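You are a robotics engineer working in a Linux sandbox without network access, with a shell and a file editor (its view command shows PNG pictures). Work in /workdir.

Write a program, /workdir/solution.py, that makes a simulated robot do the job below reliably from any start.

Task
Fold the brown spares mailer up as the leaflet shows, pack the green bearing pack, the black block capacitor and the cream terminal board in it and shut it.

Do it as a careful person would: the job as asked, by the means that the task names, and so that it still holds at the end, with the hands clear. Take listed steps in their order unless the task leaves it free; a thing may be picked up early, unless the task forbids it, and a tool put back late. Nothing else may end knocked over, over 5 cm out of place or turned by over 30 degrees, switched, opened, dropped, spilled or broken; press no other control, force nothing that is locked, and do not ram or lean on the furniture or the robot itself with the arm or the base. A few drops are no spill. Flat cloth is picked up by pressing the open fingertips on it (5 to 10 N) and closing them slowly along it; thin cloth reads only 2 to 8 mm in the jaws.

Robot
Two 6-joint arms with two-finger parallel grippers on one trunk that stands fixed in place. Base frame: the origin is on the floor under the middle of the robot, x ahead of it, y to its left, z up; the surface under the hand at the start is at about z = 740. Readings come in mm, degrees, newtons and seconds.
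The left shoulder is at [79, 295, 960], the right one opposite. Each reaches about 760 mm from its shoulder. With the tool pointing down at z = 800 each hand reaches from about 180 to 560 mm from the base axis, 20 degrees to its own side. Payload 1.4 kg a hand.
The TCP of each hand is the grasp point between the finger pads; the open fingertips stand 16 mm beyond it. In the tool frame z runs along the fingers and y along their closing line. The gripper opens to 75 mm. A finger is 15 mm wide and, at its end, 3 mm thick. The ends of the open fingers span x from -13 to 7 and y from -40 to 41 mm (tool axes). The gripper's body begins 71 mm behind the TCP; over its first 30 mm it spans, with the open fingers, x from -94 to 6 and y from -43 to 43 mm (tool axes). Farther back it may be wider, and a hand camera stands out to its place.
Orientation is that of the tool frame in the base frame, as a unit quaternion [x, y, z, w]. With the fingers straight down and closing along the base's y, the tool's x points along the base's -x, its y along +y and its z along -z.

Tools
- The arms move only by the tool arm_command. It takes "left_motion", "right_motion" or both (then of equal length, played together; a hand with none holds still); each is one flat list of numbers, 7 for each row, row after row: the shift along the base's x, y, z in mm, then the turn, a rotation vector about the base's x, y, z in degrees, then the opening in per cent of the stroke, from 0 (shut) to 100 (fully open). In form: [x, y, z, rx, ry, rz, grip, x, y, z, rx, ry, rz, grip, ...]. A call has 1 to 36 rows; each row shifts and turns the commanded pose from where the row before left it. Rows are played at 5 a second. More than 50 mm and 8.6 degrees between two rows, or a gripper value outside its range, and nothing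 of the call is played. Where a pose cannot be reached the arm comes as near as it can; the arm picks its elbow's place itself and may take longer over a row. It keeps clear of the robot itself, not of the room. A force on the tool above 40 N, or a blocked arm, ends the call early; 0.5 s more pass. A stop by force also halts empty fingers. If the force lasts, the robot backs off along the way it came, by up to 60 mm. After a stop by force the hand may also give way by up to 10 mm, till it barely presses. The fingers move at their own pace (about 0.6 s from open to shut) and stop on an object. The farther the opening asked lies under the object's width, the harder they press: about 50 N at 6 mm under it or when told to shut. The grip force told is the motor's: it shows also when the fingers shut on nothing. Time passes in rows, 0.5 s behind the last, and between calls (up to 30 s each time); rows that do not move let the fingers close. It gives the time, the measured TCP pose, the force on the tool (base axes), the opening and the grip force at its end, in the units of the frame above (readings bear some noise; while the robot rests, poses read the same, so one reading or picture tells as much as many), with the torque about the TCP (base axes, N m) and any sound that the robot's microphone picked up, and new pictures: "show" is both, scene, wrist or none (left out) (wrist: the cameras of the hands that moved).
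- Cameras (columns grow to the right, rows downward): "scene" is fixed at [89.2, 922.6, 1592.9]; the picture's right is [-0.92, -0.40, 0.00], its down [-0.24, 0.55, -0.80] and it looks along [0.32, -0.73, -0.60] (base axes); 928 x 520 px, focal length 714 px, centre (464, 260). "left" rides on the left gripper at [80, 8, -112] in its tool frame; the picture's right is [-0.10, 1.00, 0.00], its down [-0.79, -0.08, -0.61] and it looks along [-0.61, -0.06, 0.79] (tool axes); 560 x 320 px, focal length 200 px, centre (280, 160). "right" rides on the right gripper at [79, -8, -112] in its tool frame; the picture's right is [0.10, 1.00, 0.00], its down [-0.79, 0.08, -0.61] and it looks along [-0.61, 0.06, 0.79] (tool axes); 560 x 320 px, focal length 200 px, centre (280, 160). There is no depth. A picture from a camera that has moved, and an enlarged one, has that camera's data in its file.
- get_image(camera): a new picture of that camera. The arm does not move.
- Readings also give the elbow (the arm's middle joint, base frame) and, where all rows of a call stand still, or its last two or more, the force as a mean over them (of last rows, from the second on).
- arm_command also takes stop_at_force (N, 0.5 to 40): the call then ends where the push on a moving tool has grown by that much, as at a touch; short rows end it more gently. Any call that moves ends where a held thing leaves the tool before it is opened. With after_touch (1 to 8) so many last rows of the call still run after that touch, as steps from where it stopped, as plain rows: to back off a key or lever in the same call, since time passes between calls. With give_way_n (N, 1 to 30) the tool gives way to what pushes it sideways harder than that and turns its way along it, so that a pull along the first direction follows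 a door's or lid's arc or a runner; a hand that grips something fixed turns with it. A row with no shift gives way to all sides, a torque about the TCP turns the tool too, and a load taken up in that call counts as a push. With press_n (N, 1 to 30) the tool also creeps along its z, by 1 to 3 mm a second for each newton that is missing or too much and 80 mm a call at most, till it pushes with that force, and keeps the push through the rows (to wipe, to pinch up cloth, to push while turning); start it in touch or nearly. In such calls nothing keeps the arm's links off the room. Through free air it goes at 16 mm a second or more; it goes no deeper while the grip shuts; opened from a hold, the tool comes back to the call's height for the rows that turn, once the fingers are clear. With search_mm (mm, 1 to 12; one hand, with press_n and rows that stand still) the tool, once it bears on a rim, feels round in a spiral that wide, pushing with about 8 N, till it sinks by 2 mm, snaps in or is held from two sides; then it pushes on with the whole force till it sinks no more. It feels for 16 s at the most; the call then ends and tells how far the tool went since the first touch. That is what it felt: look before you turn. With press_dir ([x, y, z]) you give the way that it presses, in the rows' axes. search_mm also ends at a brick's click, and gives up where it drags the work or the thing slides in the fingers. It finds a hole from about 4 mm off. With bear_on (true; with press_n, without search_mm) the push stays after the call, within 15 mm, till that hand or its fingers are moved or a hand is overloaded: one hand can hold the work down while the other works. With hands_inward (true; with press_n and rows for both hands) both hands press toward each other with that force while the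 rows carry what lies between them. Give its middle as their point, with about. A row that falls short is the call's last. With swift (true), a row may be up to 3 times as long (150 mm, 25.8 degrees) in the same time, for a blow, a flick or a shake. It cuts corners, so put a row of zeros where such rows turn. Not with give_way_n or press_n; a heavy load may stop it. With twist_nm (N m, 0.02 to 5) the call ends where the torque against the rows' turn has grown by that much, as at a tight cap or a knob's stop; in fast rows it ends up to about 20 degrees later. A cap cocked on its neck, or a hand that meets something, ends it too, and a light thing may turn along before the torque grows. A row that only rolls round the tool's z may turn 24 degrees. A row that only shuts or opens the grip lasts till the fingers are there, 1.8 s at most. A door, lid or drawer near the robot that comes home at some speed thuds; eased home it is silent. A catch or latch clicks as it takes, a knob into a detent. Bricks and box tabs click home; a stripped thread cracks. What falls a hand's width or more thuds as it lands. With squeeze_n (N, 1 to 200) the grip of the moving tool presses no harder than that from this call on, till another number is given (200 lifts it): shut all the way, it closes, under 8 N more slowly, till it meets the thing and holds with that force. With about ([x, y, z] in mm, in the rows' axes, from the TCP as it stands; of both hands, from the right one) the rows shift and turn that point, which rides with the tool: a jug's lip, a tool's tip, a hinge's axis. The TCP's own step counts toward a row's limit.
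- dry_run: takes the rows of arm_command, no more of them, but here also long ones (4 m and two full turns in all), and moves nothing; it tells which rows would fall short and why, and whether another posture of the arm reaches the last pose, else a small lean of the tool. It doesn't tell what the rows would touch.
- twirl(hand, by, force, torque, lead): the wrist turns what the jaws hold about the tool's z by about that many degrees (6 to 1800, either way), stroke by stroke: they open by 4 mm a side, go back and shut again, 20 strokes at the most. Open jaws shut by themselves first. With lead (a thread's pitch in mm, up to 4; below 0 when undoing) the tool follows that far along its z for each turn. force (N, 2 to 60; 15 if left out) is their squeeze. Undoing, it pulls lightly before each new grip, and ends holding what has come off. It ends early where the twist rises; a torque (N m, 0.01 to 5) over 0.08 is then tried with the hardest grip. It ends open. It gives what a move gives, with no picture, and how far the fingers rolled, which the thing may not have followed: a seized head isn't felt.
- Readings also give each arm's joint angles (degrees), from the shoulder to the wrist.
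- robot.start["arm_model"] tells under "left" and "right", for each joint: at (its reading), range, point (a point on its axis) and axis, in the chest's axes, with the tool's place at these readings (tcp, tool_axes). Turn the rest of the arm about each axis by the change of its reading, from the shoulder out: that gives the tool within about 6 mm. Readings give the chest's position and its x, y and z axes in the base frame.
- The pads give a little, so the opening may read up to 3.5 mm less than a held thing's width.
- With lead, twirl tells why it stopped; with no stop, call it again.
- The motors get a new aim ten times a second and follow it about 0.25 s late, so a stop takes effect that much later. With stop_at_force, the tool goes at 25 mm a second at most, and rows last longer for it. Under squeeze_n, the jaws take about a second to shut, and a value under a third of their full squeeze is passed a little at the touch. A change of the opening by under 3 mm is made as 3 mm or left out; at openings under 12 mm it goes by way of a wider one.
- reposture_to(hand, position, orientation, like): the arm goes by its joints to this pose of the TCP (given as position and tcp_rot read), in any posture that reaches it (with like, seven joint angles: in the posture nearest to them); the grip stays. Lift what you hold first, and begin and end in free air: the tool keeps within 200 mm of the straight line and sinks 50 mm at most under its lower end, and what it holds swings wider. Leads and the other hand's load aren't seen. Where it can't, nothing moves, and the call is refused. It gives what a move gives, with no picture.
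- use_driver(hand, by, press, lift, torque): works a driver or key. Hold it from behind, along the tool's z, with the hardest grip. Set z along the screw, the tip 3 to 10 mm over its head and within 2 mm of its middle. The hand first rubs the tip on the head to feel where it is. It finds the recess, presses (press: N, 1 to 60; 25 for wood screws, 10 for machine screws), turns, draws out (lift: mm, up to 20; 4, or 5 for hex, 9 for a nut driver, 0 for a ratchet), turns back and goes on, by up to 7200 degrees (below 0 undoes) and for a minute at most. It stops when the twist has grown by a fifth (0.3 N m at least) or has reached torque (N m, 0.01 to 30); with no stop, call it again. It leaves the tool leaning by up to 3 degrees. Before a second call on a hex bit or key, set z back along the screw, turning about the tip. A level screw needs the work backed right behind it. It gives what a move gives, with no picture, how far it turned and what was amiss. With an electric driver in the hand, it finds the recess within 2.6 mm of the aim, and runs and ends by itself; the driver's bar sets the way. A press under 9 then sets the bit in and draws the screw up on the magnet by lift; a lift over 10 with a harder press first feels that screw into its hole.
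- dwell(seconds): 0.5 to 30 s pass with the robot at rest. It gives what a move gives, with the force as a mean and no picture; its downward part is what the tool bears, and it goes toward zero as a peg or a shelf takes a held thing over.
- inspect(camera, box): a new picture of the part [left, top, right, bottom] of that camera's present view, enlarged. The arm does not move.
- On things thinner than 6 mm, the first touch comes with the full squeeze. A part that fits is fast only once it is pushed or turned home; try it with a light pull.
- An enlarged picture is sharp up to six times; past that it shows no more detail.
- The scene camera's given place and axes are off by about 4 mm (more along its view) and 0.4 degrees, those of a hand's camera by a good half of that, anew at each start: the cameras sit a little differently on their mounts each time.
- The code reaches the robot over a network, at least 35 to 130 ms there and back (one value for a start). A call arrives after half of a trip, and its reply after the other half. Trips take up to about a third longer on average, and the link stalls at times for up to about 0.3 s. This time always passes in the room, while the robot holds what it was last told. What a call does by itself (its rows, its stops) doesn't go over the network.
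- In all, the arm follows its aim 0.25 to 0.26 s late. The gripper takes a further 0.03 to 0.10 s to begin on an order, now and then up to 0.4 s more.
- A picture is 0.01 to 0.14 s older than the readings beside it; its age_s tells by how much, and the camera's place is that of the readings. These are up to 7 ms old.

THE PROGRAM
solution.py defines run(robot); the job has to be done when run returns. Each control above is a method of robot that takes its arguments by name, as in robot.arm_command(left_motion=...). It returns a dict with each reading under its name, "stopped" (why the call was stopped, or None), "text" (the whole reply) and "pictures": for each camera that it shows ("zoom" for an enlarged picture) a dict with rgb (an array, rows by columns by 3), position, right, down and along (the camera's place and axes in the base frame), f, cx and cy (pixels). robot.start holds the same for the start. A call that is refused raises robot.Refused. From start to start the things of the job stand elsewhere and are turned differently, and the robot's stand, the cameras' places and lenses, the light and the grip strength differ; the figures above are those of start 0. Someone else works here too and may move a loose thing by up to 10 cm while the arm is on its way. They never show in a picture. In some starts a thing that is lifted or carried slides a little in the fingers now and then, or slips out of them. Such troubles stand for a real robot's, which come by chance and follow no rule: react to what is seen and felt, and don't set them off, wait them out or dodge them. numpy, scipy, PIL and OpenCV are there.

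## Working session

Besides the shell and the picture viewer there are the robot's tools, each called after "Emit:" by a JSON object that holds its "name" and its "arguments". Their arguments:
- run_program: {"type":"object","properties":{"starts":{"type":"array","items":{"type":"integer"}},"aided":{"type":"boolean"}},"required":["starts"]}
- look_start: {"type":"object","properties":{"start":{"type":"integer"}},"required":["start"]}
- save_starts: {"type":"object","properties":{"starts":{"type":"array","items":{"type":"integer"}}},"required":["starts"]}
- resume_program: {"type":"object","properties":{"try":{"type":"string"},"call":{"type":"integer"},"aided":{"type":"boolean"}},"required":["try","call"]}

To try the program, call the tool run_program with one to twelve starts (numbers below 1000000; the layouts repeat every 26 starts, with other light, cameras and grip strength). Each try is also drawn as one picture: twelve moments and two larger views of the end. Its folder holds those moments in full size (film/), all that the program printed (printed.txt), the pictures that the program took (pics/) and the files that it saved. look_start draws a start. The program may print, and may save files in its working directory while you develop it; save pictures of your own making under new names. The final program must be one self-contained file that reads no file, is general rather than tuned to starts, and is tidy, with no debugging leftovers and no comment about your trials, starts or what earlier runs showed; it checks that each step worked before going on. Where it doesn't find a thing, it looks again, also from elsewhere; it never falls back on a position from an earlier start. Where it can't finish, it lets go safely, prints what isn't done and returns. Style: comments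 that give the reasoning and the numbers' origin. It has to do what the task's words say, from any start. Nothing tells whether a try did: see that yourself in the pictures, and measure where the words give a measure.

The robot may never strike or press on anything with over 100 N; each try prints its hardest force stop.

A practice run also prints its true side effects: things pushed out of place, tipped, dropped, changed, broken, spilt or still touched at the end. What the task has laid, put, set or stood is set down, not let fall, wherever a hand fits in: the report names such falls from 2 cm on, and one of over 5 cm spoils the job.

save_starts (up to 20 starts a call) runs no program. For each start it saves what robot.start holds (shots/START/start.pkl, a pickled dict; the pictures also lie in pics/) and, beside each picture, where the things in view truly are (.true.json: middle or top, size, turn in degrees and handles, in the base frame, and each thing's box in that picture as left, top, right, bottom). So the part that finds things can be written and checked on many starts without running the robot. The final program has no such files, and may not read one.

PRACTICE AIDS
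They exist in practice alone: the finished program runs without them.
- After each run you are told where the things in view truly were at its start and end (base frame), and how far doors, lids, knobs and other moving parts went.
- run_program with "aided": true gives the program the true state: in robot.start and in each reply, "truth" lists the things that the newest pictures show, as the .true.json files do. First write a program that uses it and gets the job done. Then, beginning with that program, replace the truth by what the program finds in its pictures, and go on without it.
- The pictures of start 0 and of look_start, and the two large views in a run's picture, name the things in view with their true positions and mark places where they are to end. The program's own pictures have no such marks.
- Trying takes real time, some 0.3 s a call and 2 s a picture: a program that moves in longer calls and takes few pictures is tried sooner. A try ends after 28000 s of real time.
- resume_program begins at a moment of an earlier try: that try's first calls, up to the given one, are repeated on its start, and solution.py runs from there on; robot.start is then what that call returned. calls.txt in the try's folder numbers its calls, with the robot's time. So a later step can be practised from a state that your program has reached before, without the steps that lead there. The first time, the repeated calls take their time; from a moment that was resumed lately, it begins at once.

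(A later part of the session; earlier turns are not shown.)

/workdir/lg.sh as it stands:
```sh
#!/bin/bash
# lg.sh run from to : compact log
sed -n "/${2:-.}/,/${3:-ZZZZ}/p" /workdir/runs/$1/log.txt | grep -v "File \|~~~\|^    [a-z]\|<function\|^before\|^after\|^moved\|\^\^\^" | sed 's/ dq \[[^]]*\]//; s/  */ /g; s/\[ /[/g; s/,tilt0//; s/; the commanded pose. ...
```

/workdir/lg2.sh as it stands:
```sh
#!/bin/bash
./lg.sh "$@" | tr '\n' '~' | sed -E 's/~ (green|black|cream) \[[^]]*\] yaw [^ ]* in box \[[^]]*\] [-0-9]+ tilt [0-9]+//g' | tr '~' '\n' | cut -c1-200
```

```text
truly, at the start (base frame, mm): brown spares mailer middle [446.0, 5.0, 742.0], turned -40.0 degrees; green bearing pack middle [331.0, 467.0, 749.0], turned -127.0 degrees; brown spares mailer inside top [449.0, 8.0, 743.0], turned -40.0 degrees; black block capacitor middle [511.0, 346.0, 750.0], turned -160.0 degrees; cream terminal board middle [403.0, -174.0, 751.0], turned 160.0 degrees; brown spares mailer left front ear middle [308.0, 11.0, 742.0], turned to -0.0 degrees (shut 90.0, open 0.0); brown spares mailer front wall middle [391.0, -60.0, 742.0], turned to -0.0 degrees (shut 90.0, open 0.0); brown spares mailer left inner wall middle [308.0, 122.0, 742.0], turned to -0.0 degrees (shut 90.0, open 0.0); brown spares mailer left outer wall middle [357.0, 80.0, 742.0], turned to -0.0 degrees (shut 90.0, open 0.0); brown spares mailer left wall top middle [332.0, 101.0, 742.0], turned to -0.0 degrees (shut 90.0, open 0.0); brown spares mailer left back ear middle [417.0, 140.0, 742.0], turned to -0.0 degrees (shut 90.0, open 0.0); brown spares mailer left lid wing middle [482.0, 198.0, 742.0], turned to -0.0 degrees (shut 90.0, open 0.0); brown spares mailer right front ear middle [476.0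, -131.0, 742.0], turned to -0.0 degrees (shut 90.0, open 0.0); brown spares mailer back wall middle [502.0, 70.0, 742.0], turned to -0.1 degrees (shut 90.0, open 0.0); brown spares mailer right outer wall middle [536.0, -71.0, 742.0], turned to -0.0 degrees (shut 90.0, open 0.0); brown spares mailer lid middle [556.0, 134.0, 742.0], turned to -0.0 degrees (shut 90.0, open 0.0)
truly, at the end (base frame, mm): brown spares mailer middle [424.0, -13.0, 741.0], turned -87.0 degrees; brown spares mailer inside top [428.0, -12.0, 743.0], turned -87.0 degrees; black block capacitor middle [420.0, -16.0, 753.0], turned -176.0 degrees; brown spares mailer right wall top middle [428.0, -98.0, 800.0], turned to 81.7 degrees (shut 90.0, open 0.0); brown spares mailer right front ear middle [396.0, -99.0, 770.0], turned to 89.5 degrees (shut 90.0, open 0.0); brown spares mailer left wall top middle [419.0, 72.0, 800.0], turned to 79.7 degrees (shut 90.0, open 0.0); brown spares mailer right outer wall middle [428.0, -101.0, 771.0], turned to 89.6 degrees (shut 90.0, open 0.0); brown spares mailer right lid wing middle [428.0, -88.0, 776.0], turned to 93.7 degrees (shut 90.0, open 0.0); brown spares mailer right inner wall middle [428.0, -94.0, 772.0], turned to 97.5 degrees (shut 90.0, open 0.0); brown spares mailer left front ear middle [387.0, 71.0, 770.0], turned to 89.5 degrees (shut 90.0, open 0.0); brown spares mailer left outer wall middle [419.0, 76.0, 771.0], turned to 89.6 degrees (shut 90.0, open 0.0); brown spares mailer left inner wall middle [420.0, 69.0, 772.0], turned to 99.5 degrees (shut 90.0, open 0.0); brown spares mailer left lid wing middle [420.0, 63.0, 776.0], turned to 94.3 degrees (shut 90.0, open 0.0); brown spares mailer right back ear middle [459.0,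 -96.0, 769.0], turned to 89.5 degrees (shut 90.0, open 0.0); brown spares mailer lid middle [424.0, -13.0, 797.0], turned to 91.1 degrees (shut 90.0, open 0.0); brown spares mailer front wall middle [367.0, -16.0, 770.0], turned to 89.1 degrees (shut 90.0, open 0.0)
truly, parts that move: brown spares mailer left front ear turns from 90 (shut) to 0 (open) degrees: -0 at the start, -17 to 148.9 on the way, 89.5 at the end; brown spares mailer front wall turns from 90 (shut) to 0 (open) degrees: -0 at the start, -0 to 142.4 on the way, 89.1 at the end; brown spares mailer left inner wall turns from 90 (shut) to 0 (open) degrees: -0 at the start, -0.3 to 102.9 on the way, 99.5 at the end; brown spares mailer left outer wall turns from 90 (shut) to 0 (open) degrees: -0 at the start, -0.1 to 90.5 on the way, 89.6 at the end; brown spares mailer left wall top turns from 90 (shut) to 0 (open) degrees: -0 at the start, -0 to 92.6 on the way, 79.7 at the end; brown spares mailer left back ear turns from 90 (shut) to 0 (open) degrees: -0 at the start, -2.3 to 147.6 on the way, 89.5 at the end; brown spares mailer left lid wing turns from 90 (shut) to 0 (open) degrees: -0 at the start, -0 to 159.5 on the way, 94.3 at the end; brown spares mailer right front ear turns from 90 (shut) to 0 (open) degrees: -0 at the start, -17 to 148.2 on the way, 89.5 at the end

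start 34: the program ran to its end; ended at 816 s after 362 calls; force stops 0; side effects: none; picture: runs/073_start34/film.png
truly, at the start (base frame, mm): brown spares mailer middle [456.0, 139.0, 741.0], turned -75.0 degrees; green bearing pack middle [524.0, 402.0, 749.0], turned -61.0 degrees; brown spares mailer inside top [459.0, 140.0, 743.0], turned -75.0 degrees; black block capacitor middle [607.0, 269.0, 753.0], turned 19.0 degrees; cream terminal board middle [482.0, -217.0, 751.0], turned 110.0 degrees; brown spares mailer left front ear middle [347.0, 225.0, 741.0], turned to -0.0 degrees (shut 90.0, open 0.0); brown spares mailer left outer wall middle [426.0, 253.0, 741.0], turned to 0.0 degrees (shut 90.0, open 0.0); brown spares mailer left wall top middle [418.0, 285.0, 742.0], turned to -0.0 degrees (shut 90.0, open 0.0); brown spares mailer front wall middle [373.0, 118.0, 742.0], turned to -0.0 degrees (shut 90.0, open 0.0); brown spares mailer left inner wall middle [410.0, 315.0, 742.0], turned to -0.0 degrees (shut 90.0, open 0.0); brown spares mailer right front ear middle [402.0, 12.0, 742.0], turned to -0.0 degrees (shut 90.0, open 0.0); brown spares mailer left back ear middle [509.0, 267.0, 741.0], turned to 0.0 degrees (shut 90.0, open 0.0); brown spares mailer right outer wall middle [485.0, 26.0, 742.0], turned to -0.0 degrees (shut 90.0, open 0.0); brown spares mailer back wall middle [538.0, 161.0, 741.0], turned to -0.0 degrees (shut 90.0, open 0.0); brown spares mailer right wall top middle [493.0, -6.0, 742.0], turned to -0.0 degrees (shut 90.0, open 0.0); brown spares mailer right inner wall middle [501.0, -36.0, 742.0], turned to -0.0 degrees (shut 90.0, open 0.0)
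truly, at the end (base frame, mm): brown spares mailer middle [419.0, -1.0, 741.0], turned -90.0 degrees; green bearing pack middle [415.0, 40.0, 752.0], turned 179.0 degrees; brown spares mailer inside top [423.0, -1.0, 743.0], turned -90.0 degrees; black block capacitor middle [412.0, -6.0, 753.0], turned 179.0 degrees; cream terminal board middle [413.0, -45.0, 754.0], turned 179.0 degrees; brown spares mailer left wall top middle [420.0, 84.0, 800.0], turned to 77.3 degrees (shut 90.0, open 0.0); brown spares mailer right wall top middle [418.0, -86.0, 800.0], turned to 82.2 degrees (shut 90.0, open 0.0); brown spares mailer left outer wall middle [420.0, 88.0, 771.0], turned to 89.7 degrees (shut 90.0, open 0.0); brown spares mailer right outer wall middle [418.0, -89.0, 771.0], turned to 89.6 degrees (shut 90.0, open 0.0); brown spares mailer left inner wall middle [420.0, 81.0, 772.0], turned to 101.8 degrees (shut 90.0, open 0.0); brown spares mailer left lid wing middle [420.0, 74.0, 776.0], turned to 95.1 degrees (shut 90.0, open 0.0); brown spares mailer right lid wing middle [419.0, -77.0, 776.0], turned to 93.3 degrees (shut 90.0, open 0.0); brown spares mailer right inner wall middle [418.0, -82.0, 772.0], turned to 97.0 degrees (shut 90.0, open 0.0); brown spares mailer lid middle [419.0, -1.0, 797.0], turned to 91.1 degrees (shut 90.0, open 0.0); brown spares mailer front wall middle [362.0, 0.0, 770.0], turned to 89.1 degrees (shut 90.0, open 0.0); brown spares mailer tuck flap middle [365.0, 0.0, 769.0], turned to 88.5 degrees (shut 90.0, open 0.0)
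truly, parts that move: brown spares mailer left front ear turns from 90 (shut) to 0 (open) degrees: -0 at the start, -22.5 to 151 on the way, 89.5 at the end; brown spares mailer left outer wall turns from 90 (shut) to 0 (open) degrees: 0 at the start, -0.1 to 90.5 on the way, 89.7 at the end; brown spares mailer left wall top turns from 90 (shut) to 0 (open) degrees: -0 at the start, -0.2 to 84.1 on the way, 77.3 at the end; brown spares mailer front wall turns from 90 (shut) to 0 (open) degrees: -0 at the start, -0 to 144.4 on the way, 89.1 at the end; brown spares mailer left inner wall turns from 90 (shut) to 0 (open) degrees: -0 at the start, -0.3 to 102.1 on the way, 101.8 at the end; brown spares mailer right front ear turns from 90 (shut) to 0 (open) degrees: -0 at the start, -22.5 to 150.4 on the way, 89.5 at the end; brown spares mailer left back ear turns from 90 (shut) to 0 (open) degrees: 0 at the start, -3.3 to 142.7 on the way, 89.5 at the end; brown spares mailer right outer wall turns from 90 (shut) to 0 (open) degrees: -0 at the start, -0.1 to 90.6 on the way, 89.6 at the end

start 37: the program ran to its end; ended at 811 s after 387 calls; force stops 0; side effects: none; picture: runs/073_start37/film.png
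truly, at the start (base frame, mm): brown spares mailer middle [435.0, 146.0, 741.0], turned -99.0 degrees; green bearing pack middle [474.0, 382.0, 749.0], turned 94.0 degrees; brown spares mailer inside top [439.0, 145.0, 743.0], turned -99.0 degrees; black block capacitor middle [624.0, 225.0, 753.0], turned 132.0 degrees; cream terminal board middle [526.0, -251.0, 751.0], turned -37.0 degrees; brown spares mailer left front ear middle [369.0, 268.0, 742.0], turned to 0.0 degrees (shut 90.0, open 0.0); brown spares mailer left outer wall middle [454.0, 262.0, 742.0], turned to 0.0 degrees (shut 90.0, open 0.0); brown spares mailer front wall middle [351.0, 159.0, 742.0], turned to -0.0 degrees (shut 90.0, open 0.0); brown spares mailer left wall top middle [459.0, 294.0, 742.0], turned to -0.0 degrees (shut 90.0, open 0.0); brown spares mailer right front ear middle [335.0, 51.0, 742.0], turned to -0.0 degrees (shut 90.0, open 0.0); brown spares mailer left inner wall middle [464.0, 325.0, 742.0], turned to -0.0 degrees (shut 90.0, open 0.0); brown spares mailer right inner wall middle [407.0, -34.0, 741.0], turned to 0.0 degrees (shut 90.0, open 0.0); brown spares mailer right wall top middle [412.0, -2.0, 741.0], turned to -0.0 degrees (shut 90.0, open 0.0); brown spares mailer left back ear middle [536.0, 241.0, 742.0], turned to 0.0 degrees (shut 90.0, open 0.0); brown spares mailer right outer wall middle [417.0, 30.0, 741.0], turned to -0.0 degrees (shut 90.0, open 0.0); brown spares mailer back wall middle [520.0, 132.0, 741.0], turned to -0.0 degrees (shut 90.0, open 0.0)
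truly, at the end (base frame, mm): brown spares mailer middle [415.0, -13.0, 741.0], turned -91.0 degrees; brown spares mailer inside top [419.0, -14.0, 743.0], turned -91.0 degrees; black block capacitor middle [410.0, -18.0, 753.0], turned 177.0 degrees; cream terminal board middle [410.0, -58.0, 754.0], turned 179.0 degrees; brown spares mailer right wall top middle [413.0, -99.0, 800.0], turned to 81.4 degrees (shut 90.0, open 0.0); brown spares mailer right front ear middle [381.0, -98.0, 770.0], turned to 89.5 degrees (shut 90.0, open 0.0); brown spares mailer left wall top middle [417.0, 72.0, 800.0], turned to 81.0 degrees (shut 90.0, open 0.0); brown spares mailer right outer wall middle [413.0, -102.0, 771.0], turned to 89.6 degrees (shut 90.0, open 0.0); brown spares mailer right lid wing middle [414.0, -89.0, 776.0], turned to 92.9 degrees (shut 90.0, open 0.0); brown spares mailer right inner wall middle [413.0, -95.0, 772.0], turned to 97.8 degrees (shut 90.0, open 0.0); brown spares mailer left front ear middle [385.0, 72.0, 770.0], turned to 89.5 degrees (shut 90.0, open 0.0); brown spares mailer left outer wall middle [417.0, 75.0, 771.0], turned to 89.6 degrees (shut 90.0, open 0.0); brown spares mailer right back ear middle [444.0, -99.0, 769.0], turned to 89.5 degrees (shut 90.0, open 0.0); brown spares mailer left lid wing middle [417.0, 62.0, 776.0], turned to 94.7 degrees (shut 90.0, open 0.0); brown spares mailer left inner wall middle [417.0, 68.0, 772.0], turned to 98.2 degrees (shut 90.0, open 0.0); brown spares mailer lid middle [415.0, -13.0, 797.0], turned to 91.1 degrees (shut 90.0, open 0.0)
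truly, parts that move: brown spares mailer left front ear turns from 90 (shut) to 0 (open) degrees: 0 at the start, -29.7 to 151.9 on the way, 89.5 at the end; brown spares mailer left outer wall turns from 90 (shut) to 0 (open) degrees: 0 at the start, -0.1 to 90.5 on the way, 89.6 at the end; brown spares mailer front wall turns from 90 (shut) to 0 (open) degrees: -0 at the start, -0 to 147.4 on the way, 89.1 at the end; brown spares mailer left wall top turns from 90 (shut) to 0 (open) degrees: -0 at the start, -0 to 99.2 on the way, 81 at the end; brown spares mailer right front ear turns from 90 (shut) to 0 (open) degrees: -0 at the start, -29.7 to 149.9 on the way, 89.5 at the end; brown spares mailer left inner wall turns from 90 (shut) to 0 (open) degrees: -0 at the start, -0.2 to 108.6 on the way, 98.2 at the end; brown spares mailer right inner wall turns from 90 (shut) to 0 (open) degrees: 0 at the start, -0.6 to 106.2 on the way, 97.8 at the end; brown spares mailer right wall top turns from 90 (shut) to 0 (open) degrees: -0 at the start, -0 to 99.2 on the way, 81.4 at the end

start 38: the program ran to its end; ended at 899 s after 430 calls; force stops 0; side effects: none; picture: runs/073_start38/film.png
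truly, at the start (base frame, mm): brown spares mailer middle [495.0, 103.0, 742.0], turned 153.0 degrees; green bearing pack middle [553.0, 259.0, 749.0], turned 148.0 degrees; brown spares mailer inside top [493.0, 99.0, 743.0], turned 153.0 degrees; black block capacitor middle [654.0, 366.0, 750.0], turned 177.0 degrees; cream terminal board middle [433.0, -316.0, 751.0], turned 155.0 degrees; brown spares mailer tuck flap middle [380.0, -119.0, 742.0], turned to 0.0 degrees (shut 90.0, open 0.0); brown spares mailer right lid wing middle [329.0, -3.0, 742.0], turned to -0.0 degrees (shut 90.0, open 0.0); brown spares mailer lid middle [417.0, -48.0, 742.0], turned to -0.0 degrees (shut 90.0, open 0.0); brown spares mailer right back ear middle [359.0, 79.0, 742.0], turned to -0.0 degrees (shut 90.0, open 0.0); brown spares mailer back wall middle [455.0, 27.0, 742.0], turned to -0.1 degrees (shut 90.0, open 0.0); brown spares mailer left lid wing middle [504.0, -94.0, 742.0], turned to 0.0 degrees (shut 90.0, open 0.0); brown spares mailer left back ear middle [554.0, -22.0, 742.0], turned to -0.0 degrees (shut 90.0, open 0.0); brown spares mailer right outer wall middle [390.0, 157.0, 742.0], turned to -0.0 degrees (shut 90.0, open 0.0); brown spares mailer right wall top middle [362.0, 172.0, 742.0], turned to -0.0 degrees (shut 90.0, open 0.0); brown spares mailer right inner wall middle [334.0, 186.0, 742.0], turned to -0.0 degrees (shut 90.0, open 0.0); brown spares mailer left outer wall middle [599.0, 49.0, 742.0], turned to -0.0 degrees (shut 90.0, open 0.0)
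truly, at the end (base frame, mm): brown spares mailer middle [426.0, -5.0, 741.0], turned -86.0 degrees; green bearing pack middle [425.0, -7.0, 752.0], turned 4.0 degrees; brown spares mailer inside top [430.0, -5.0, 743.0], turned -86.0 degrees; cream terminal board middle [430.0, -50.0, 754.0], turned 4.0 degrees; brown spares mailer right wall top middle [433.0, -90.0, 800.0], turned to 81.5 degrees (shut 90.0, open 0.0); brown spares mailer left wall top middle [420.0, 80.0, 800.0], turned to 81.2 degrees (shut 90.0, open 0.0); brown spares mailer right front ear middle [401.0, -93.0, 770.0], turned to 89.5 degrees (shut 90.0, open 0.0); brown spares mailer left front ear middle [388.0, 77.0, 770.0], turned to 89.5 degrees (shut 90.0, open 0.0); brown spares mailer left outer wall middle [420.0, 83.0, 771.0], turned to 89.6 degrees (shut 90.0, open 0.0); brown spares mailer right outer wall middle [433.0, -94.0, 771.0], turned to 89.6 degrees (shut 90.0, open 0.0); brown spares mailer right lid wing middle [432.0, -81.0, 776.0], turned to 93.6 degrees (shut 90.0, open 0.0); brown spares mailer right inner wall middle [432.0, -87.0, 772.0], turned to 97.7 degrees (shut 90.0, open 0.0); brown spares mailer left lid wing middle [421.0, 70.0, 776.0], turned to 93.7 degrees (shut 90.0, open 0.0); brown spares mailer left inner wall middle [420.0, 76.0, 772.0], turned to 98.0 degrees (shut 90.0, open 0.0); brown spares mailer left back ear middle [451.0, 82.0, 769.0], turned to 89.5 degrees (shut 90.0, open 0.0); brown spares mailer right back ear middle [463.0, -88.0, 769.0], turned to 89.5 degrees (shut 90.0, open 0.0)
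truly, parts that move: brown spares mailer tuck flap turns from 90 (shut) to 0 (open) degrees: 0 at the start, -1.2 to 125.5 on the way, 88.5 at the end; brown spares mailer right lid wing turns from 90 (shut) to 0 (open) degrees: -0 at the start, -0 to 159.1 on the way, 93.6 at the end; brown spares mailer lid turns from 90 (shut) to 0 (open) degrees: -0 at the start, -46.6 to 91.1 on the way, 91.1 at the end; brown spares mailer right back ear turns from 90 (shut) to 0 (open) degrees: -0 at the start, -11.2 to 147.9 on the way, 89.5 at the end; brown spares mailer back wall turns from 90 (shut) to 0 (open) degrees: -0.1 at the start, -0.1 to 140.2 on the way, 91.3 at the end; brown spares mailer left lid wing turns from 90 (shut) to 0 (open) degrees: 0 at the start, 0 to 158.7 on the way, 93.7 at the end; brown spares mailer left back ear turns from 90 (shut) to 0 (open) degrees: -0 at the start, -2.6 to 152.5 on the way, 89.5 at the end; brown spares mailer right outer wall turns from 90 (shut) to 0 (open) degrees: -0 at the start, -0.1 to 90.4 on the way, 89.6 at the end

start 41: the program ran to its end; ended at 873 s after 421 calls; force stops 0; side effects: none; picture: runs/073_start41/film.png
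truly, at the start (base frame, mm): brown spares mailer middle [395.0, 125.0, 742.0], turned -71.0 degrees; green bearing pack middle [389.0, 307.0, 752.0], turned 154.0 degrees; brown spares mailer inside top [399.0, 126.0, 743.0], turned -71.0 degrees; black block capacitor middle [506.0, 294.0, 753.0], turned 8.0 degrees; cream terminal board middle [355.0, -271.0, 751.0], turned -39.0 degrees; brown spares mailer left outer wall middle [358.0, 236.0, 742.0], turned to -0.0 degrees (shut 90.0, open 0.0); brown spares mailer left wall top middle [347.0, 267.0, 742.0], turned to 0.0 degrees (shut 90.0, open 0.0); brown spares mailer left front ear middle [280.0, 202.0, 742.0], turned to -0.0 degrees (shut 90.0, open 0.0); brown spares mailer left inner wall middle [337.0, 297.0, 741.0], turned to 0.0 degrees (shut 90.0, open 0.0); brown spares mailer left back ear middle [440.0, 256.0, 742.0], turned to 0.0 degrees (shut 90.0, open 0.0); brown spares mailer front wall middle [315.0, 98.0, 742.0], turned to -0.0 degrees (shut 90.0, open 0.0); brown spares mailer right front ear middle [351.0, -6.0, 742.0], turned to -0.0 degrees (shut 90.0, open 0.0); brown spares mailer back wall middle [477.0, 152.0, 742.0], turned to 0.0 degrees (shut 90.0, open 0.0); brown spares mailer left lid wing middle [525.0, 273.0, 742.0], turned to -0.0 degrees (shut 90.0, open 0.0); brown spares mailer right outer wall middle [433.0, 14.0, 742.0], turned to 0.0 degrees (shut 90.0, open 0.0); brown spares mailer right wall top middle [443.0, -17.0, 742.0], turned to -0.0 degrees (shut 90.0, open 0.0)
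truly, at the end (base frame, mm): brown spares mailer middle [412.0, 20.0, 741.0], turned -89.0 degrees; brown spares mailer inside top [416.0, 20.0, 743.0], turned -89.0 degrees; cream terminal board middle [410.0, -28.0, 754.0], turned -180.0 degrees; brown spares mailer left wall top middle [410.0, 105.0, 800.0], turned to 81.6 degrees (shut 90.0, open 0.0); brown spares mailer left front ear middle [378.0, 105.0, 770.0], turned to 89.5 degrees (shut 90.0, open 0.0); brown spares mailer right wall top middle [414.0, -65.0, 800.0], turned to 82.2 degrees (shut 90.0, open 0.0); brown spares mailer left outer wall middle [410.0, 109.0, 771.0], turned to 89.6 degrees (shut 90.0, open 0.0); brown spares mailer left lid wing middle [411.0, 96.0, 776.0], turned to 92.8 degrees (shut 90.0, open 0.0); brown spares mailer left inner wall middle [411.0, 102.0, 772.0], turned to 97.7 degrees (shut 90.0, open 0.0); brown spares mailer right front ear middle [382.0, -66.0, 770.0], turned to 89.5 degrees (shut 90.0, open 0.0); brown spares mailer left back ear middle [442.0, 106.0, 769.0], turned to 89.5 degrees (shut 90.0, open 0.0); brown spares mailer right outer wall middle [414.0, -68.0, 771.0], turned to 89.6 degrees (shut 90.0, open 0.0); brown spares mailer right lid wing middle [414.0, -56.0, 776.0], turned to 93.5 degrees (shut 90.0, open 0.0); brown spares mailer right inner wall middle [414.0, -61.0, 772.0], turned to 97.0 degrees (shut 90.0, open 0.0); brown spares mailer lid middle [413.0, 20.0, 797.0], turned to 91.5 degrees (shut 90.0, open 0.0); brown spares mailer front wall middle [355.0, 19.0, 770.0], turned to 89.2 degrees (shut 90.0, open 0.0)
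truly, parts that move: brown spares mailer left outer wall turns from 90 (shut) to 0 (open) degrees: -0 at the start, -0.1 to 90.5 on the way, 89.6 at the end; brown spares mailer left wall top turns from 90 (shut) to 0 (open) degrees: 0 at the start, -0.1 to 98.7 on the way, 81.6 at the end; brown spares mailer left front ear turns from 90 (shut) to 0 (open) degrees: -0 at the start, -31 to 152.1 on the way, 89.5 at the end; brown spares mailer left inner wall turns from 90 (shut) to 0 (open) degrees: 0 at the start, -0.3 to 102.9 on the way, 97.7 at the end; brown spares mailer left back ear turns from 90 (shut) to 0 (open) degrees: 0 at the start, -5.7 to 149 on the way, 89.5 at the end; brown spares mailer front wall turns from 90 (shut) to 0 (open) degrees: -0 at the start, -0.1 to 147.6 on the way, 89.2 at the end; brown spares mailer right front ear turns from 90 (shut) to 0 (open) degrees: -0 at the start, -31 to 149.7 on the way, 89.5 at the end; brown spares mailer back wall turns from 90 (shut) to 0 (open) degrees: 0 at the start, -0.1 to 137.6 on the way, 90.5 at the end

start 44: the program ran to its end; ended at 889 s after 432 calls; force stops 1, the hardest at 40 N; side effects: none; picture: runs/073_start44/film.png
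truly, at the start (base frame, mm): brown spares mailer middle [469.0, -72.0, 741.0], turned -87.0 degrees; green bearing pack middle [523.0, 262.0, 749.0], turned -70.0 degrees; brown spares mailer inside top [473.0, -72.0, 743.0], turned -87.0 degrees; black block capacitor middle [696.0, 104.0, 750.0], turned 13.0 degrees; cream terminal board middle [407.0, -386.0, 751.0], turned -152.0 degrees; brown spares mailer right front ear middle [391.0, -186.0, 741.0], turned to -0.0 degrees (shut 90.0, open 0.0); brown spares mailer front wall middle [384.0, -76.0, 741.0], turned to 0.0 degrees (shut 90.0, open 0.0); brown spares mailer right outer wall middle [475.0, -189.0, 741.0], turned to -0.0 degrees (shut 90.0, open 0.0); brown spares mailer right wall top middle [477.0, -222.0, 741.0], turned to 0.0 degrees (shut 90.0, open 0.0); brown spares mailer right inner wall middle [478.0, -254.0, 741.0], turned to 0.0 degrees (shut 90.0, open 0.0); brown spares mailer left front ear middle [380.0, 33.0, 741.0], turned to -0.0 degrees (shut 90.0, open 0.0); brown spares mailer right back ear middle [559.0, -178.0, 741.0], turned to 0.0 degrees (shut 90.0, open 0.0); brown spares mailer left outer wall middle [463.0, 45.0, 741.0], turned to -0.0 degrees (shut 90.0, open 0.0); brown spares mailer back wall middle [555.0, -68.0, 741.0], turned to -0.0 degrees (shut 90.0, open 0.0); brown spares mailer left wall top middle [462.0, 78.0, 741.0], turned to 0.0 degrees (shut 90.0, open 0.0); brown spares mailer left inner wall middle [460.0, 109.0, 741.0], turned to 0.0 degrees (shut 90.0, open 0.0)
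truly, at the end (base frame, mm): brown spares mailer middle [423.0, -4.0, 741.0], turned -82.0 degrees; green bearing pack middle [424.0, -3.0, 752.0], turned -82.0 degrees; brown spares mailer inside top [427.0, -4.0, 743.0], turned -82.0 degrees; brown spares mailer left wall top middle [412.0, 80.0, 800.0], turned to 81.8 degrees (shut 90.0, open 0.0); brown spares mailer right wall top middle [435.0, -89.0, 800.0], turned to 82.2 degrees (shut 90.0, open 0.0); brown spares mailer right front ear middle [403.0, -93.0, 770.0], turned to 89.5 degrees (shut 90.0, open 0.0); brown spares mailer left front ear middle [380.0, 76.0, 770.0], turned to 89.5 degrees (shut 90.0, open 0.0); brown spares mailer left outer wall middle [411.0, 83.0, 771.0], turned to 89.6 degrees (shut 90.0, open 0.0); brown spares mailer left lid wing middle [414.0, 70.0, 776.0], turned to 94.6 degrees (shut 90.0, open 0.0); brown spares mailer left inner wall middle [412.0, 76.0, 772.0], turned to 97.4 degrees (shut 90.0, open 0.0); brown spares mailer right outer wall middle [435.0, -92.0, 771.0], turned to 89.6 degrees (shut 90.0, open 0.0); brown spares mailer right lid wing middle [434.0, -79.0, 776.0], turned to 94.3 degrees (shut 90.0, open 0.0); brown spares mailer right inner wall middle [434.0, -85.0, 772.0], turned to 97.1 degrees (shut 90.0, open 0.0); brown spares mailer left back ear middle [443.0, 84.0, 769.0], turned to 89.5 degrees (shut 90.0, open 0.0); brown spares mailer right back ear middle [465.0, -84.0, 769.0], turned to 89.5 degrees (shut 90.0, open 0.0); brown spares mailer front wall middle [367.0, -12.0, 770.0], turned to 89.1 degrees (shut 90.0, open 0.0)
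truly, parts that move: brown spares mailer right front ear turns from 90 (shut) to 0 (open) degrees: -0 at the start, -31.1 to 150.9 on the way, 89.5 at the end; brown spares mailer front wall turns from 90 (shut) to 0 (open) degrees: 0 at the start, -0.1 to 147.7 on the way, 89.1 at the end; brown spares mailer right outer wall turns from 90 (shut) to 0 (open) degrees: -0 at the start, -0.1 to 90.5 on the way, 89.6 at the end; brown spares mailer right wall top turns from 90 (shut) to 0 (open) degrees: 0 at the start, -0.1 to 98.1 on the way, 82.2 at the end; brown spares mailer right inner wall turns from 90 (shut) to 0 (open) degrees: 0 at the start, -0.1 to 106.6 on the way, 97.1 at the end; brown spares mailer left front ear turns from 90 (shut) to 0 (open) degrees: -0 at the start, -31.1 to 146.7 on the way, 89.5 at the end; brown spares mailer right back ear turns from 90 (shut) to 0 (open) degrees: 0 at the start, -4.3 to 147.9 on the way, 89.5 at the end; brown spares mailer left outer wall turns from 90 (shut) to 0 (open) degrees: -0 at the start, -0.1 to 90.4 on the way, 89.6 at the end

start 48: the program ran to its end; ended at 926 s after 449 calls; force stops 2, the hardest at 40 N; side effects: none; picture: runs/073_start48/film.png
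truly, at the start (base frame, mm): brown spares mailer middle [359.0, 154.0, 742.0], turned -94.0 degrees; green bearing pack middle [386.0, 357.0, 752.0], turned 35.0 degrees; brown spares mailer inside top [363.0, 154.0, 743.0], turned -94.0 degrees; black block capacitor middle [274.0, 348.0, 750.0], turned 35.0 degrees; cream terminal board middle [505.0, -191.0, 751.0], turned -138.0 degrees; brown spares mailer left front ear middle [284.0, 270.0, 742.0], turned to -0.0 degrees (shut 90.0, open 0.0); brown spares mailer right inner wall middle [346.0, -27.0, 742.0], turned to 0.0 degrees (shut 90.0, open 0.0); brown spares mailer right wall top middle [348.0, 5.0, 742.0], turned to 0.0 degrees (shut 90.0, open 0.0); brown spares mailer right front ear middle [267.0, 51.0, 742.0], turned to -0.0 degrees (shut 90.0, open 0.0); brown spares mailer left outer wall middle [368.0, 271.0, 742.0], turned to 0.0 degrees (shut 90.0, open 0.0); brown spares mailer right outer wall middle [351.0, 37.0, 742.0], turned to -0.0 degrees (shut 90.0, open 0.0); brown spares mailer left wall top middle [371.0, 304.0, 742.0], turned to -0.0 degrees (shut 90.0, open 0.0); brown spares mailer left inner wall middle [373.0, 335.0, 741.0], turned to 0.0 degrees (shut 90.0, open 0.0); brown spares mailer front wall middle [275.0, 161.0, 742.0], turned to -0.0 degrees (shut 90.0, open 0.0); brown spares mailer right back ear middle [435.0, 38.0, 741.0], turned to 0.0 degrees (shut 90.0, open 0.0); brown spares mailer left back ear middle [452.0, 257.0, 741.0], turned to 0.0 degrees (shut 90.0, open 0.0)
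truly, at the end (base frame, mm): brown spares mailer middle [408.0, 2.0, 741.0], turned -86.0 degrees; brown spares mailer inside top [412.0, 2.0, 743.0], turned -86.0 degrees; cream terminal board middle [410.0, -45.0, 754.0], turned 3.0 degrees; brown spares mailer left wall top middle [402.0, 87.0, 800.0], turned to 81.4 degrees (shut 90.0, open 0.0); brown spares mailer right wall top middle [415.0, -83.0, 800.0], turned to 81.3 degrees (shut 90.0, open 0.0); brown spares mailer left front ear middle [370.0, 85.0, 770.0], turned to 89.5 degrees (shut 90.0, open 0.0); brown spares mailer right front ear middle [383.0, -85.0, 770.0], turned to 89.5 degrees (shut 90.0, open 0.0); brown spares mailer left outer wall middle [402.0, 90.0, 771.0], turned to 89.6 degrees (shut 90.0, open 0.0); brown spares mailer left lid wing middle [403.0, 78.0, 776.0], turned to 93.5 degrees (shut 90.0, open 0.0); brown spares mailer left inner wall middle [402.0, 83.0, 772.0], turned to 97.9 degrees (shut 90.0, open 0.0); brown spares mailer right outer wall middle [415.0, -86.0, 771.0], turned to 89.6 degrees (shut 90.0, open 0.0); brown spares mailer right lid wing middle [414.0, -74.0, 776.0], turned to 93.2 degrees (shut 90.0, open 0.0); brown spares mailer right inner wall middle [414.0, -79.0, 772.0], turned to 97.9 degrees (shut 90.0, open 0.0); brown spares mailer left back ear middle [433.0, 89.0, 769.0], turned to 89.5 degrees (shut 90.0, open 0.0); brown spares mailer right back ear middle [446.0, -81.0, 769.0], turned to 89.5 degrees (shut 90.0, open 0.0); brown spares mailer lid middle [409.0, 2.0, 797.0], turned to 91.1 degrees (shut 90.0, open 0.0)
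truly, parts that move: brown spares mailer left front ear turns from 90 (shut) to 0 (open) degrees: -0 at the start, -16 to 146.9 on the way, 89.5 at the end; brown spares mailer right inner wall turns from 90 (shut) to 0 (open) degrees: 0 at the start, -0.4 to 102.4 on the way, 97.9 at the end; brown spares mailer right wall top turns from 90 (shut) to 0 (open) degrees: 0 at the start, 0 to 95.8 on the way, 81.3 at the end; brown spares mailer right front ear turns from 90 (shut) to 0 (open) degrees: -0 at the start, -16 to 153.2 on the way, 89.5 at the end; brown spares mailer left outer wall turns from 90 (shut) to 0 (open) degrees: 0 at the start, -0.2 to 90.5 on the way, 89.6 at the end; brown spares mailer right outer wall turns from 90 (shut) to 0 (open) degrees: -0 at the start, -0.1 to 90.6 on the way, 89.6 at the end; brown spares mailer left wall top turns from 90 (shut) to 0 (open) degrees: -0 at the start, -0.1 to 98.2 on the way, 81.4 at the end; brown spares mailer left inner wall turns from 90 (shut) to 0 (open) degrees: 0 at the start, -0.3 to 106 on the way, 97.9 at the end
```

```bash
cd /workdir; cp -r src tmp/src_073; for r in runs/073_start*; do echo "== $r $(grep -c '' $r/log.txt) $(cat $r/printed.txt | head -3)"; ./lg2.sh $(basename $r) | grep -E "RETRY|TROUBLE|ajar|Traceback|Stuck" | cut -c1-160 | tr '\n' ';'; echo; done
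```

```text
== runs/073_start26 266 
RETRY ['front wall'];RETRY ['front wall'];ajar -1.7;
== runs/073_start27 253 
RETRY ['right lid wing'];ajar -2.5;
== runs/073_start28 281 
TROUBLE Dropped('a part slipped from the fingers');TROUBLE Stopped('stopped in row 9 (right hand): the force on the tool passed its limit at 40 N (the readings are from after the stop);TROUBLE Stopped('stopped in row 10 (right hand): the force on the tool passed its limit at 40 N (the readings are from after the stop);TROUBLE Stopped('stopped in row 10 (right hand): the force on the tool passed its limit at 40 N (the readings are from after the stop);TROUBLE Stopped('stopped in row 10 (right hand): the force on the tool passed its limit at 40 N (the readings are from after the stop);TROUBLE Stopped('stopped in row 4 (right hand): the force on the tool passed its limit at 40 N (the readings are from after the stop);RETRY ['left lid wing'];ajar -2.7;
== runs/073_start30 272 
RETRY ['front wall'];RETRY ['right lid wing'];ajar -1.7;
== runs/073_start32 275 
RETRY ['right lid wing'];RETRY ['front wall'];ajar -1.6;
== runs/073_start33 255 
RETRY ['left lid wing'];RETRY ['left inner wall'];ajar -3.4;
== runs/073_start34 243 
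ajar -1.9;
== runs/073_start37 240 
RETRY ['front wall'];ajar -2.8;
== runs/073_start38 261 
RETRY ['front wall'];ajar -3.0;
== runs/073_start41 256 
RETRY ['front wall'];TROUBLE Stopped('an arm fell short of its pose');ajar -2.7;
== runs/073_start44 275 
TROUBLE Stopped('stopped in row 4 (right hand): the force on the tool passed its limit at 40 N (the readings are from after the stop);RETRY ['front wall'];TROUBLE Stopped('an arm fell short of its pose');ajar -2.4;
== runs/073_start48 274 
TROUBLE Stopped('an arm fell short of its pose');RETRY ['front wall'];TROUBLE Stopped('an arm fell short of its pose');RETRY ['front wall'];TROUBLE Stopped('stopped in row 3 (right hand): the force on the tool passed its limit at 40 N (the readings are from after the stop);RETRY ['front wall'];TROUBLE Stopped('stopped in row 3 (right hand): the force on the tool passed its limit at 40 N (the readings are from after the stop);RETRY ['front wall'];RETRY ['left inner wall'];ajar -2.0;
```

View /workdir/runs/073_start38/film.png

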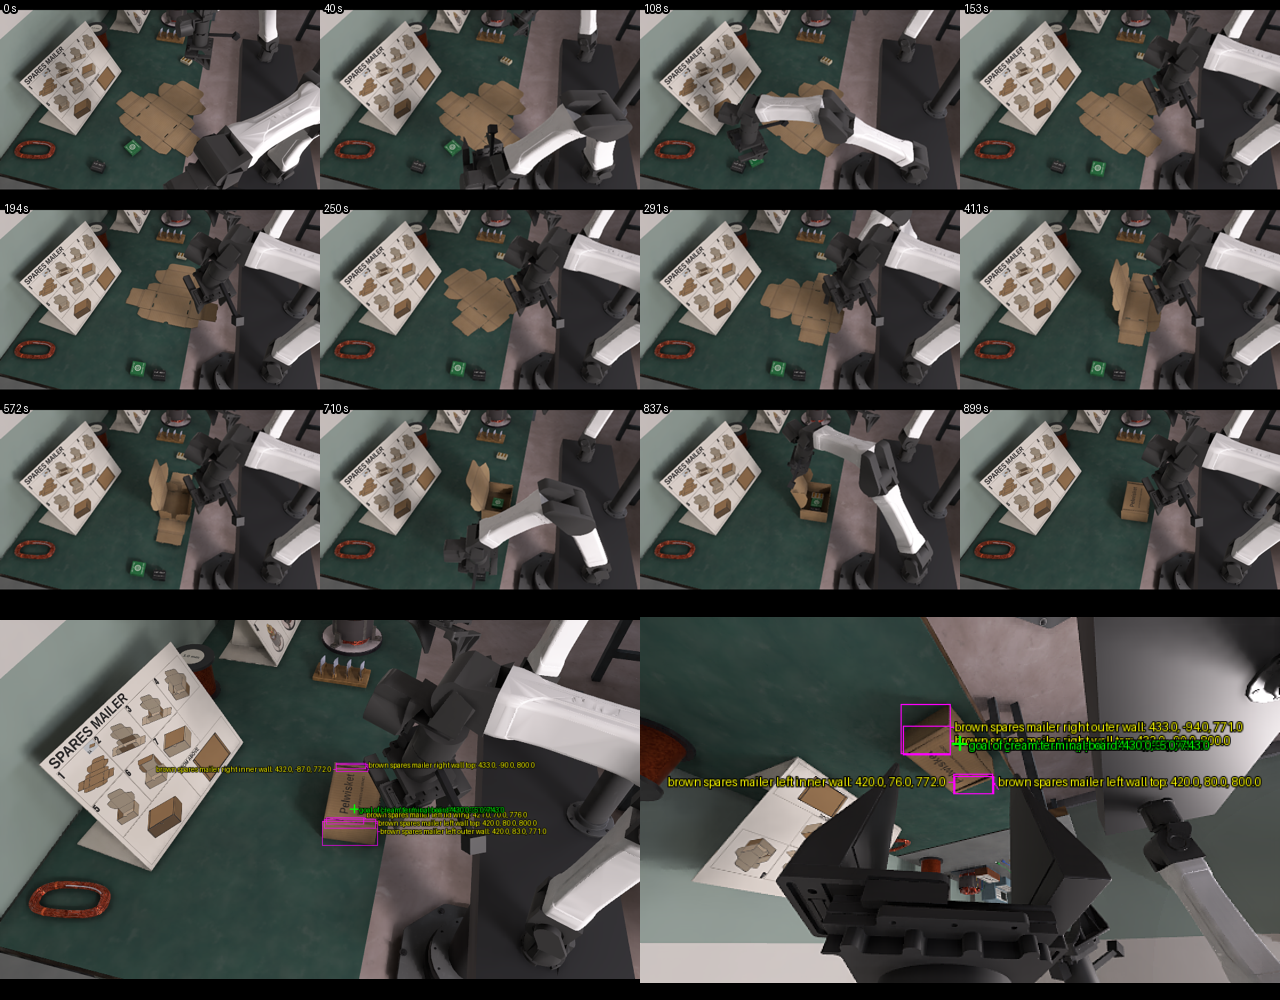

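```bash
cd /workdir; ./lg2.sh 073_start48 'placed' 'prised' | cut -c1-220; echo ======; ./lg2.sh 073_start26 'placed' 'prised' | cut -c1-220
```

```text
CHECKPOINT placed call 75
lean 0 force 18.0 landed 8.0 1.0
slid 4 -3.6 1.1
gap 73.4 miss [3. 0.5 1.3]
[rolled] c86 t213 box(392,-7,-90) FW16  r tip [45.9 -62.7 17. ] miss [-0.9 -2.6 5.9] F [-0.7 -1.6 -15.4] gap 56.0
[look FW] c91 t220 box(392,-7,-90)   share 0.98 (393,-8,-90) FW15 BW-0 lid0 | d(0.8,-0.6,0.5) 
CHECKPOINT prised call 91
======

CHECKPOINT placed call 96
lean 10 force 18.0 landed 4.4 1.3
slid 3 -9.6 1.4
gap 73.3 miss [0. 1.6 -0.5]
[rolled] c103 t245 box(380,-4,-87)   r tip [43.6 -48.4 17. ] miss [1.4 -10.8 6.7] F [-0.4 -3.1 -17.6] gap 49.8
[look FW] c108 t252 box(380,-4,-87)   share 0.97 (380,-4,-87) FW1 BW0 lid-0 | d(-0.0,-0.4,-0.5) 
RETRY ['front wall']
CHECKPOINT retry108 call 108
lean 20 force 20.0 landed 5.7 1.5
slid 4 -4.5 1.3
gap 73.3 miss [3.7 6. 0.6]
[rolled] c119 t273 box(385,-4,-86) FW6  r tip [47.5 -52.8 18.8] miss [-2.5 -10.7 6.7] F [-0.8 -2.8 -18.1] gap 51.8
[look FW] c124 t280 box(385,-4,-86)   share 0.96 (385,-4,-87) FW6 BW0 lid-0 | d(-0.1,0.0,-0.7) 
RETRY ['front wall']
CHECKPOINT retry124 call 124
lean 25 force 20.3 landed 6.0 1.5
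slid 5 -3.8 1.4
gap 73.3 miss [3. 7. 0.9]
[rolled] c135 t301 box(390,-4,-86) FW49  r tip [47.3 -68.1 22.1] miss [-2.3 4.9 4.7] F [-0. -1.5 -18.8] gap 54.1
[look FW] c140 t308 box(389,-9,-85) FW20  share 0.96 (390,-9,-85) FW18 BW0 lid0 | d(0.8,0.3,-0.1) 
CHECKPOINT prised call 140
```

```bash
cd /workdir; for s in 27 28 30 32 33 34 37 38 41 44; do echo "== $s $(grep '^edge' runs/073_start$s/log.txt)"; ./lg2.sh 073_start$s 'placed' 'prised' | grep -E "lean|slid|^gap|look|RETRY|TROUBLE" | cut -c1-100 | tr '\n' ';'; echo; done
```

```text
== 27 edge 235.0 goal (382-5j)
lean 0 force 18.0 landed 6.6 -0.0;slid 4 -4.0 0.0;gap 73.5 miss [2.8 -1.6 1.6];[look FW] c106 t262 box(392,-14,-93)   share 0.99 (392,-14,-93) FW14 BW-1 lid1 | d(0.0,-0.5,0.5) ;
== 28 edge 245.0 goal (382-5j)
lean 0 force 18.0 landed 5.0 -0.0;slid 2 -2.3 0.2;gap 73.1 miss [0.6 0.4 1. ];[look FW] c149 t320 box(381,-23,-86)   share 0.98 (382,-25,-86) FW15 BW-0 lid0 | d(1.0,-1.3,-0.3) ;
== 30 edge 285.0 goal (382-5j)
lean 0 force 18.0 landed 5.7 -5.2;slid 2 -8.7 -0.8;gap 74.2 miss [-1.8 -1.7 1.2];[look FW] c69 t191 box(388,-24,-89)   share 0.88 (388,-24,-90) FW8 BW-0 lid1 | d(-0.1,0.3,-0.9) ;RETRY ['front wall'];[look ] c75 t191 box(388,-24,-89)   share 0.88 (388,-24,-90) FW8 BW-1 lid1 | d(-0.2,0.2,-0.9) ;lean 5 force 20.0 landed 5.3 -5.0;slid 2 -8.2 -0.6;gap 74.2 miss [1.5 -1. 0.8];[look FW] c88 t220 box(401,-21,-89) FW24  share 0.98 (401,-21,-90) FW22 BW-1 lid1 | d(-0.2,0.0,-0.9);
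== 32 edge 295.0 goal (382-5j)
lean 0 force 18.0 landed 6.3 -4.7;slid 2 -5.0 -1.1;gap 73.1 miss [-0.3 -2.8 2. ];[look FW] c120 t288 box(392,-20,-93)   share 0.93 (393,-22,-92) FW20 BW-0 lid0 | d(1.3,-2.2,0.6) FW+;
== 33 edge 240.0 goal (382-5j)
lean 0 force 18.0 landed 5.1 0.3;slid 3 -7.2 0.7;gap 73.8 miss [3.1 -1.3 2.7];[look FW] c68 t196 box(382,3,-86)   share 0.99 (383,4,-87) FW16 BW-1 lid1 | d(0.9,1.6,-0.5) ;
== 34 edge 345.0 goal (402-5j)
lean 5 force 18.0 landed 8.0 -5.4;slid 2 -8.7 0.5;gap 73.1 miss [-0.7 -0.1 1.5];[look FW] c76 t210 box(416,-13,-87)   share 0.94 (418,-13,-87) FW19 BW0 lid-0 | d(1.3,0.3,0.2) ;
== 37 edge 345.0 goal (402-5j)
lean 0 force 18.0 landed 7.0 -5.8;slid 2 -8.5 0.9;gap 74.1 miss [0.4 -2.1 2.7];[look FW] c71 t192 box(412,0,-89)   share 0.89 (411,1,-89) FW3 BW0 lid-0 | d(-1.0,0.6,-0.4) FW+3;RETRY ['front wall'];lean 5 force 20.0 landed 8.6 -5.0;slid 2 -6.7 2.2;gap 73.2 miss [0.8 -1.8 3.2];[look FW] c85 t219 box(422,2,-89) FW19  share 0.97 (421,3,-89) FW21 BW1 lid-1 | d(-0.7,1.0,-0.1) ;
== 38 edge 350.0 goal (407-5j)
lean 0 force 18.0 landed 8.3 -6.2;slid 2 -6.5 -1.6;gap 74.2 miss [0.9 -0.7 3.4];[look FW] c126 t300 box(413,-6,-91)   share 0.84 (414,-6,-91) FW8 BW0 lid0 | d(0.8,-0.4,0.2) FW+6;RETRY ['front wall'];lean 5 force 20.0 landed 9.8 -5.5;slid 2 -2.9 -1.4;gap 72.9 miss [1.5 -1.6 3.5];[look FW] c140 t327 box(424,-5,-91) FW20  share 0.94 (425,-5,-90) FW22 BW0 lid0 | d(0.9,-0.1,0.7) FW;
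== 41 edge 300.0 goal (382-5j)
lean 0 force 18.0 landed 7.0 -5.3;slid 2 -5.0 -0.8;gap 74.4 miss [0. -5.5 2.4];[look FW] c96 t236 box(391,-5,-91)   share 0.86 (391,-5,-91) FW5 BW0 lid0 | d(0.6,0.6,-0.5) FW+5;RETRY ['front wall'];lean 5 force 20.0 landed 5.4 -5.1;slid 2 -5.7 -2.8;gap 74.1 miss [-0.2 0.7 2.6];[look FW] c107 t261 box(404,-4,-91) FW20  share 0.99 (403,-4,-91) FW20 BW-1 lid1 | d(-0.3,0.3,0.1) ;
== 44 edge 340.0 goal (397-5j)
lean 0 force 18.0 landed 6.1 -5.6;slid 2 -8.0 -1.5;gap 74.6 miss [-0.8 -2.4 2.2];[look FW] c121 t278 box(414,-14,-90)   share 0.84 (413,-12,-90) FW5 BW-0 lid0 | d(-0.2,1.2,-0.3) FW+;RETRY ['front wall'];lean 10 force 20.0 landed 8.9 -4.9;slid 2 -8.2 2.0;gap 74.1 miss [1.2 -3.2 2.7];[look FW] c134 t303 box(426,-11,-90) FW20  share 0.92 (426,-10,-90) FW22 BW0 lid0 | d(0.5,0.5,0.0) ;
```

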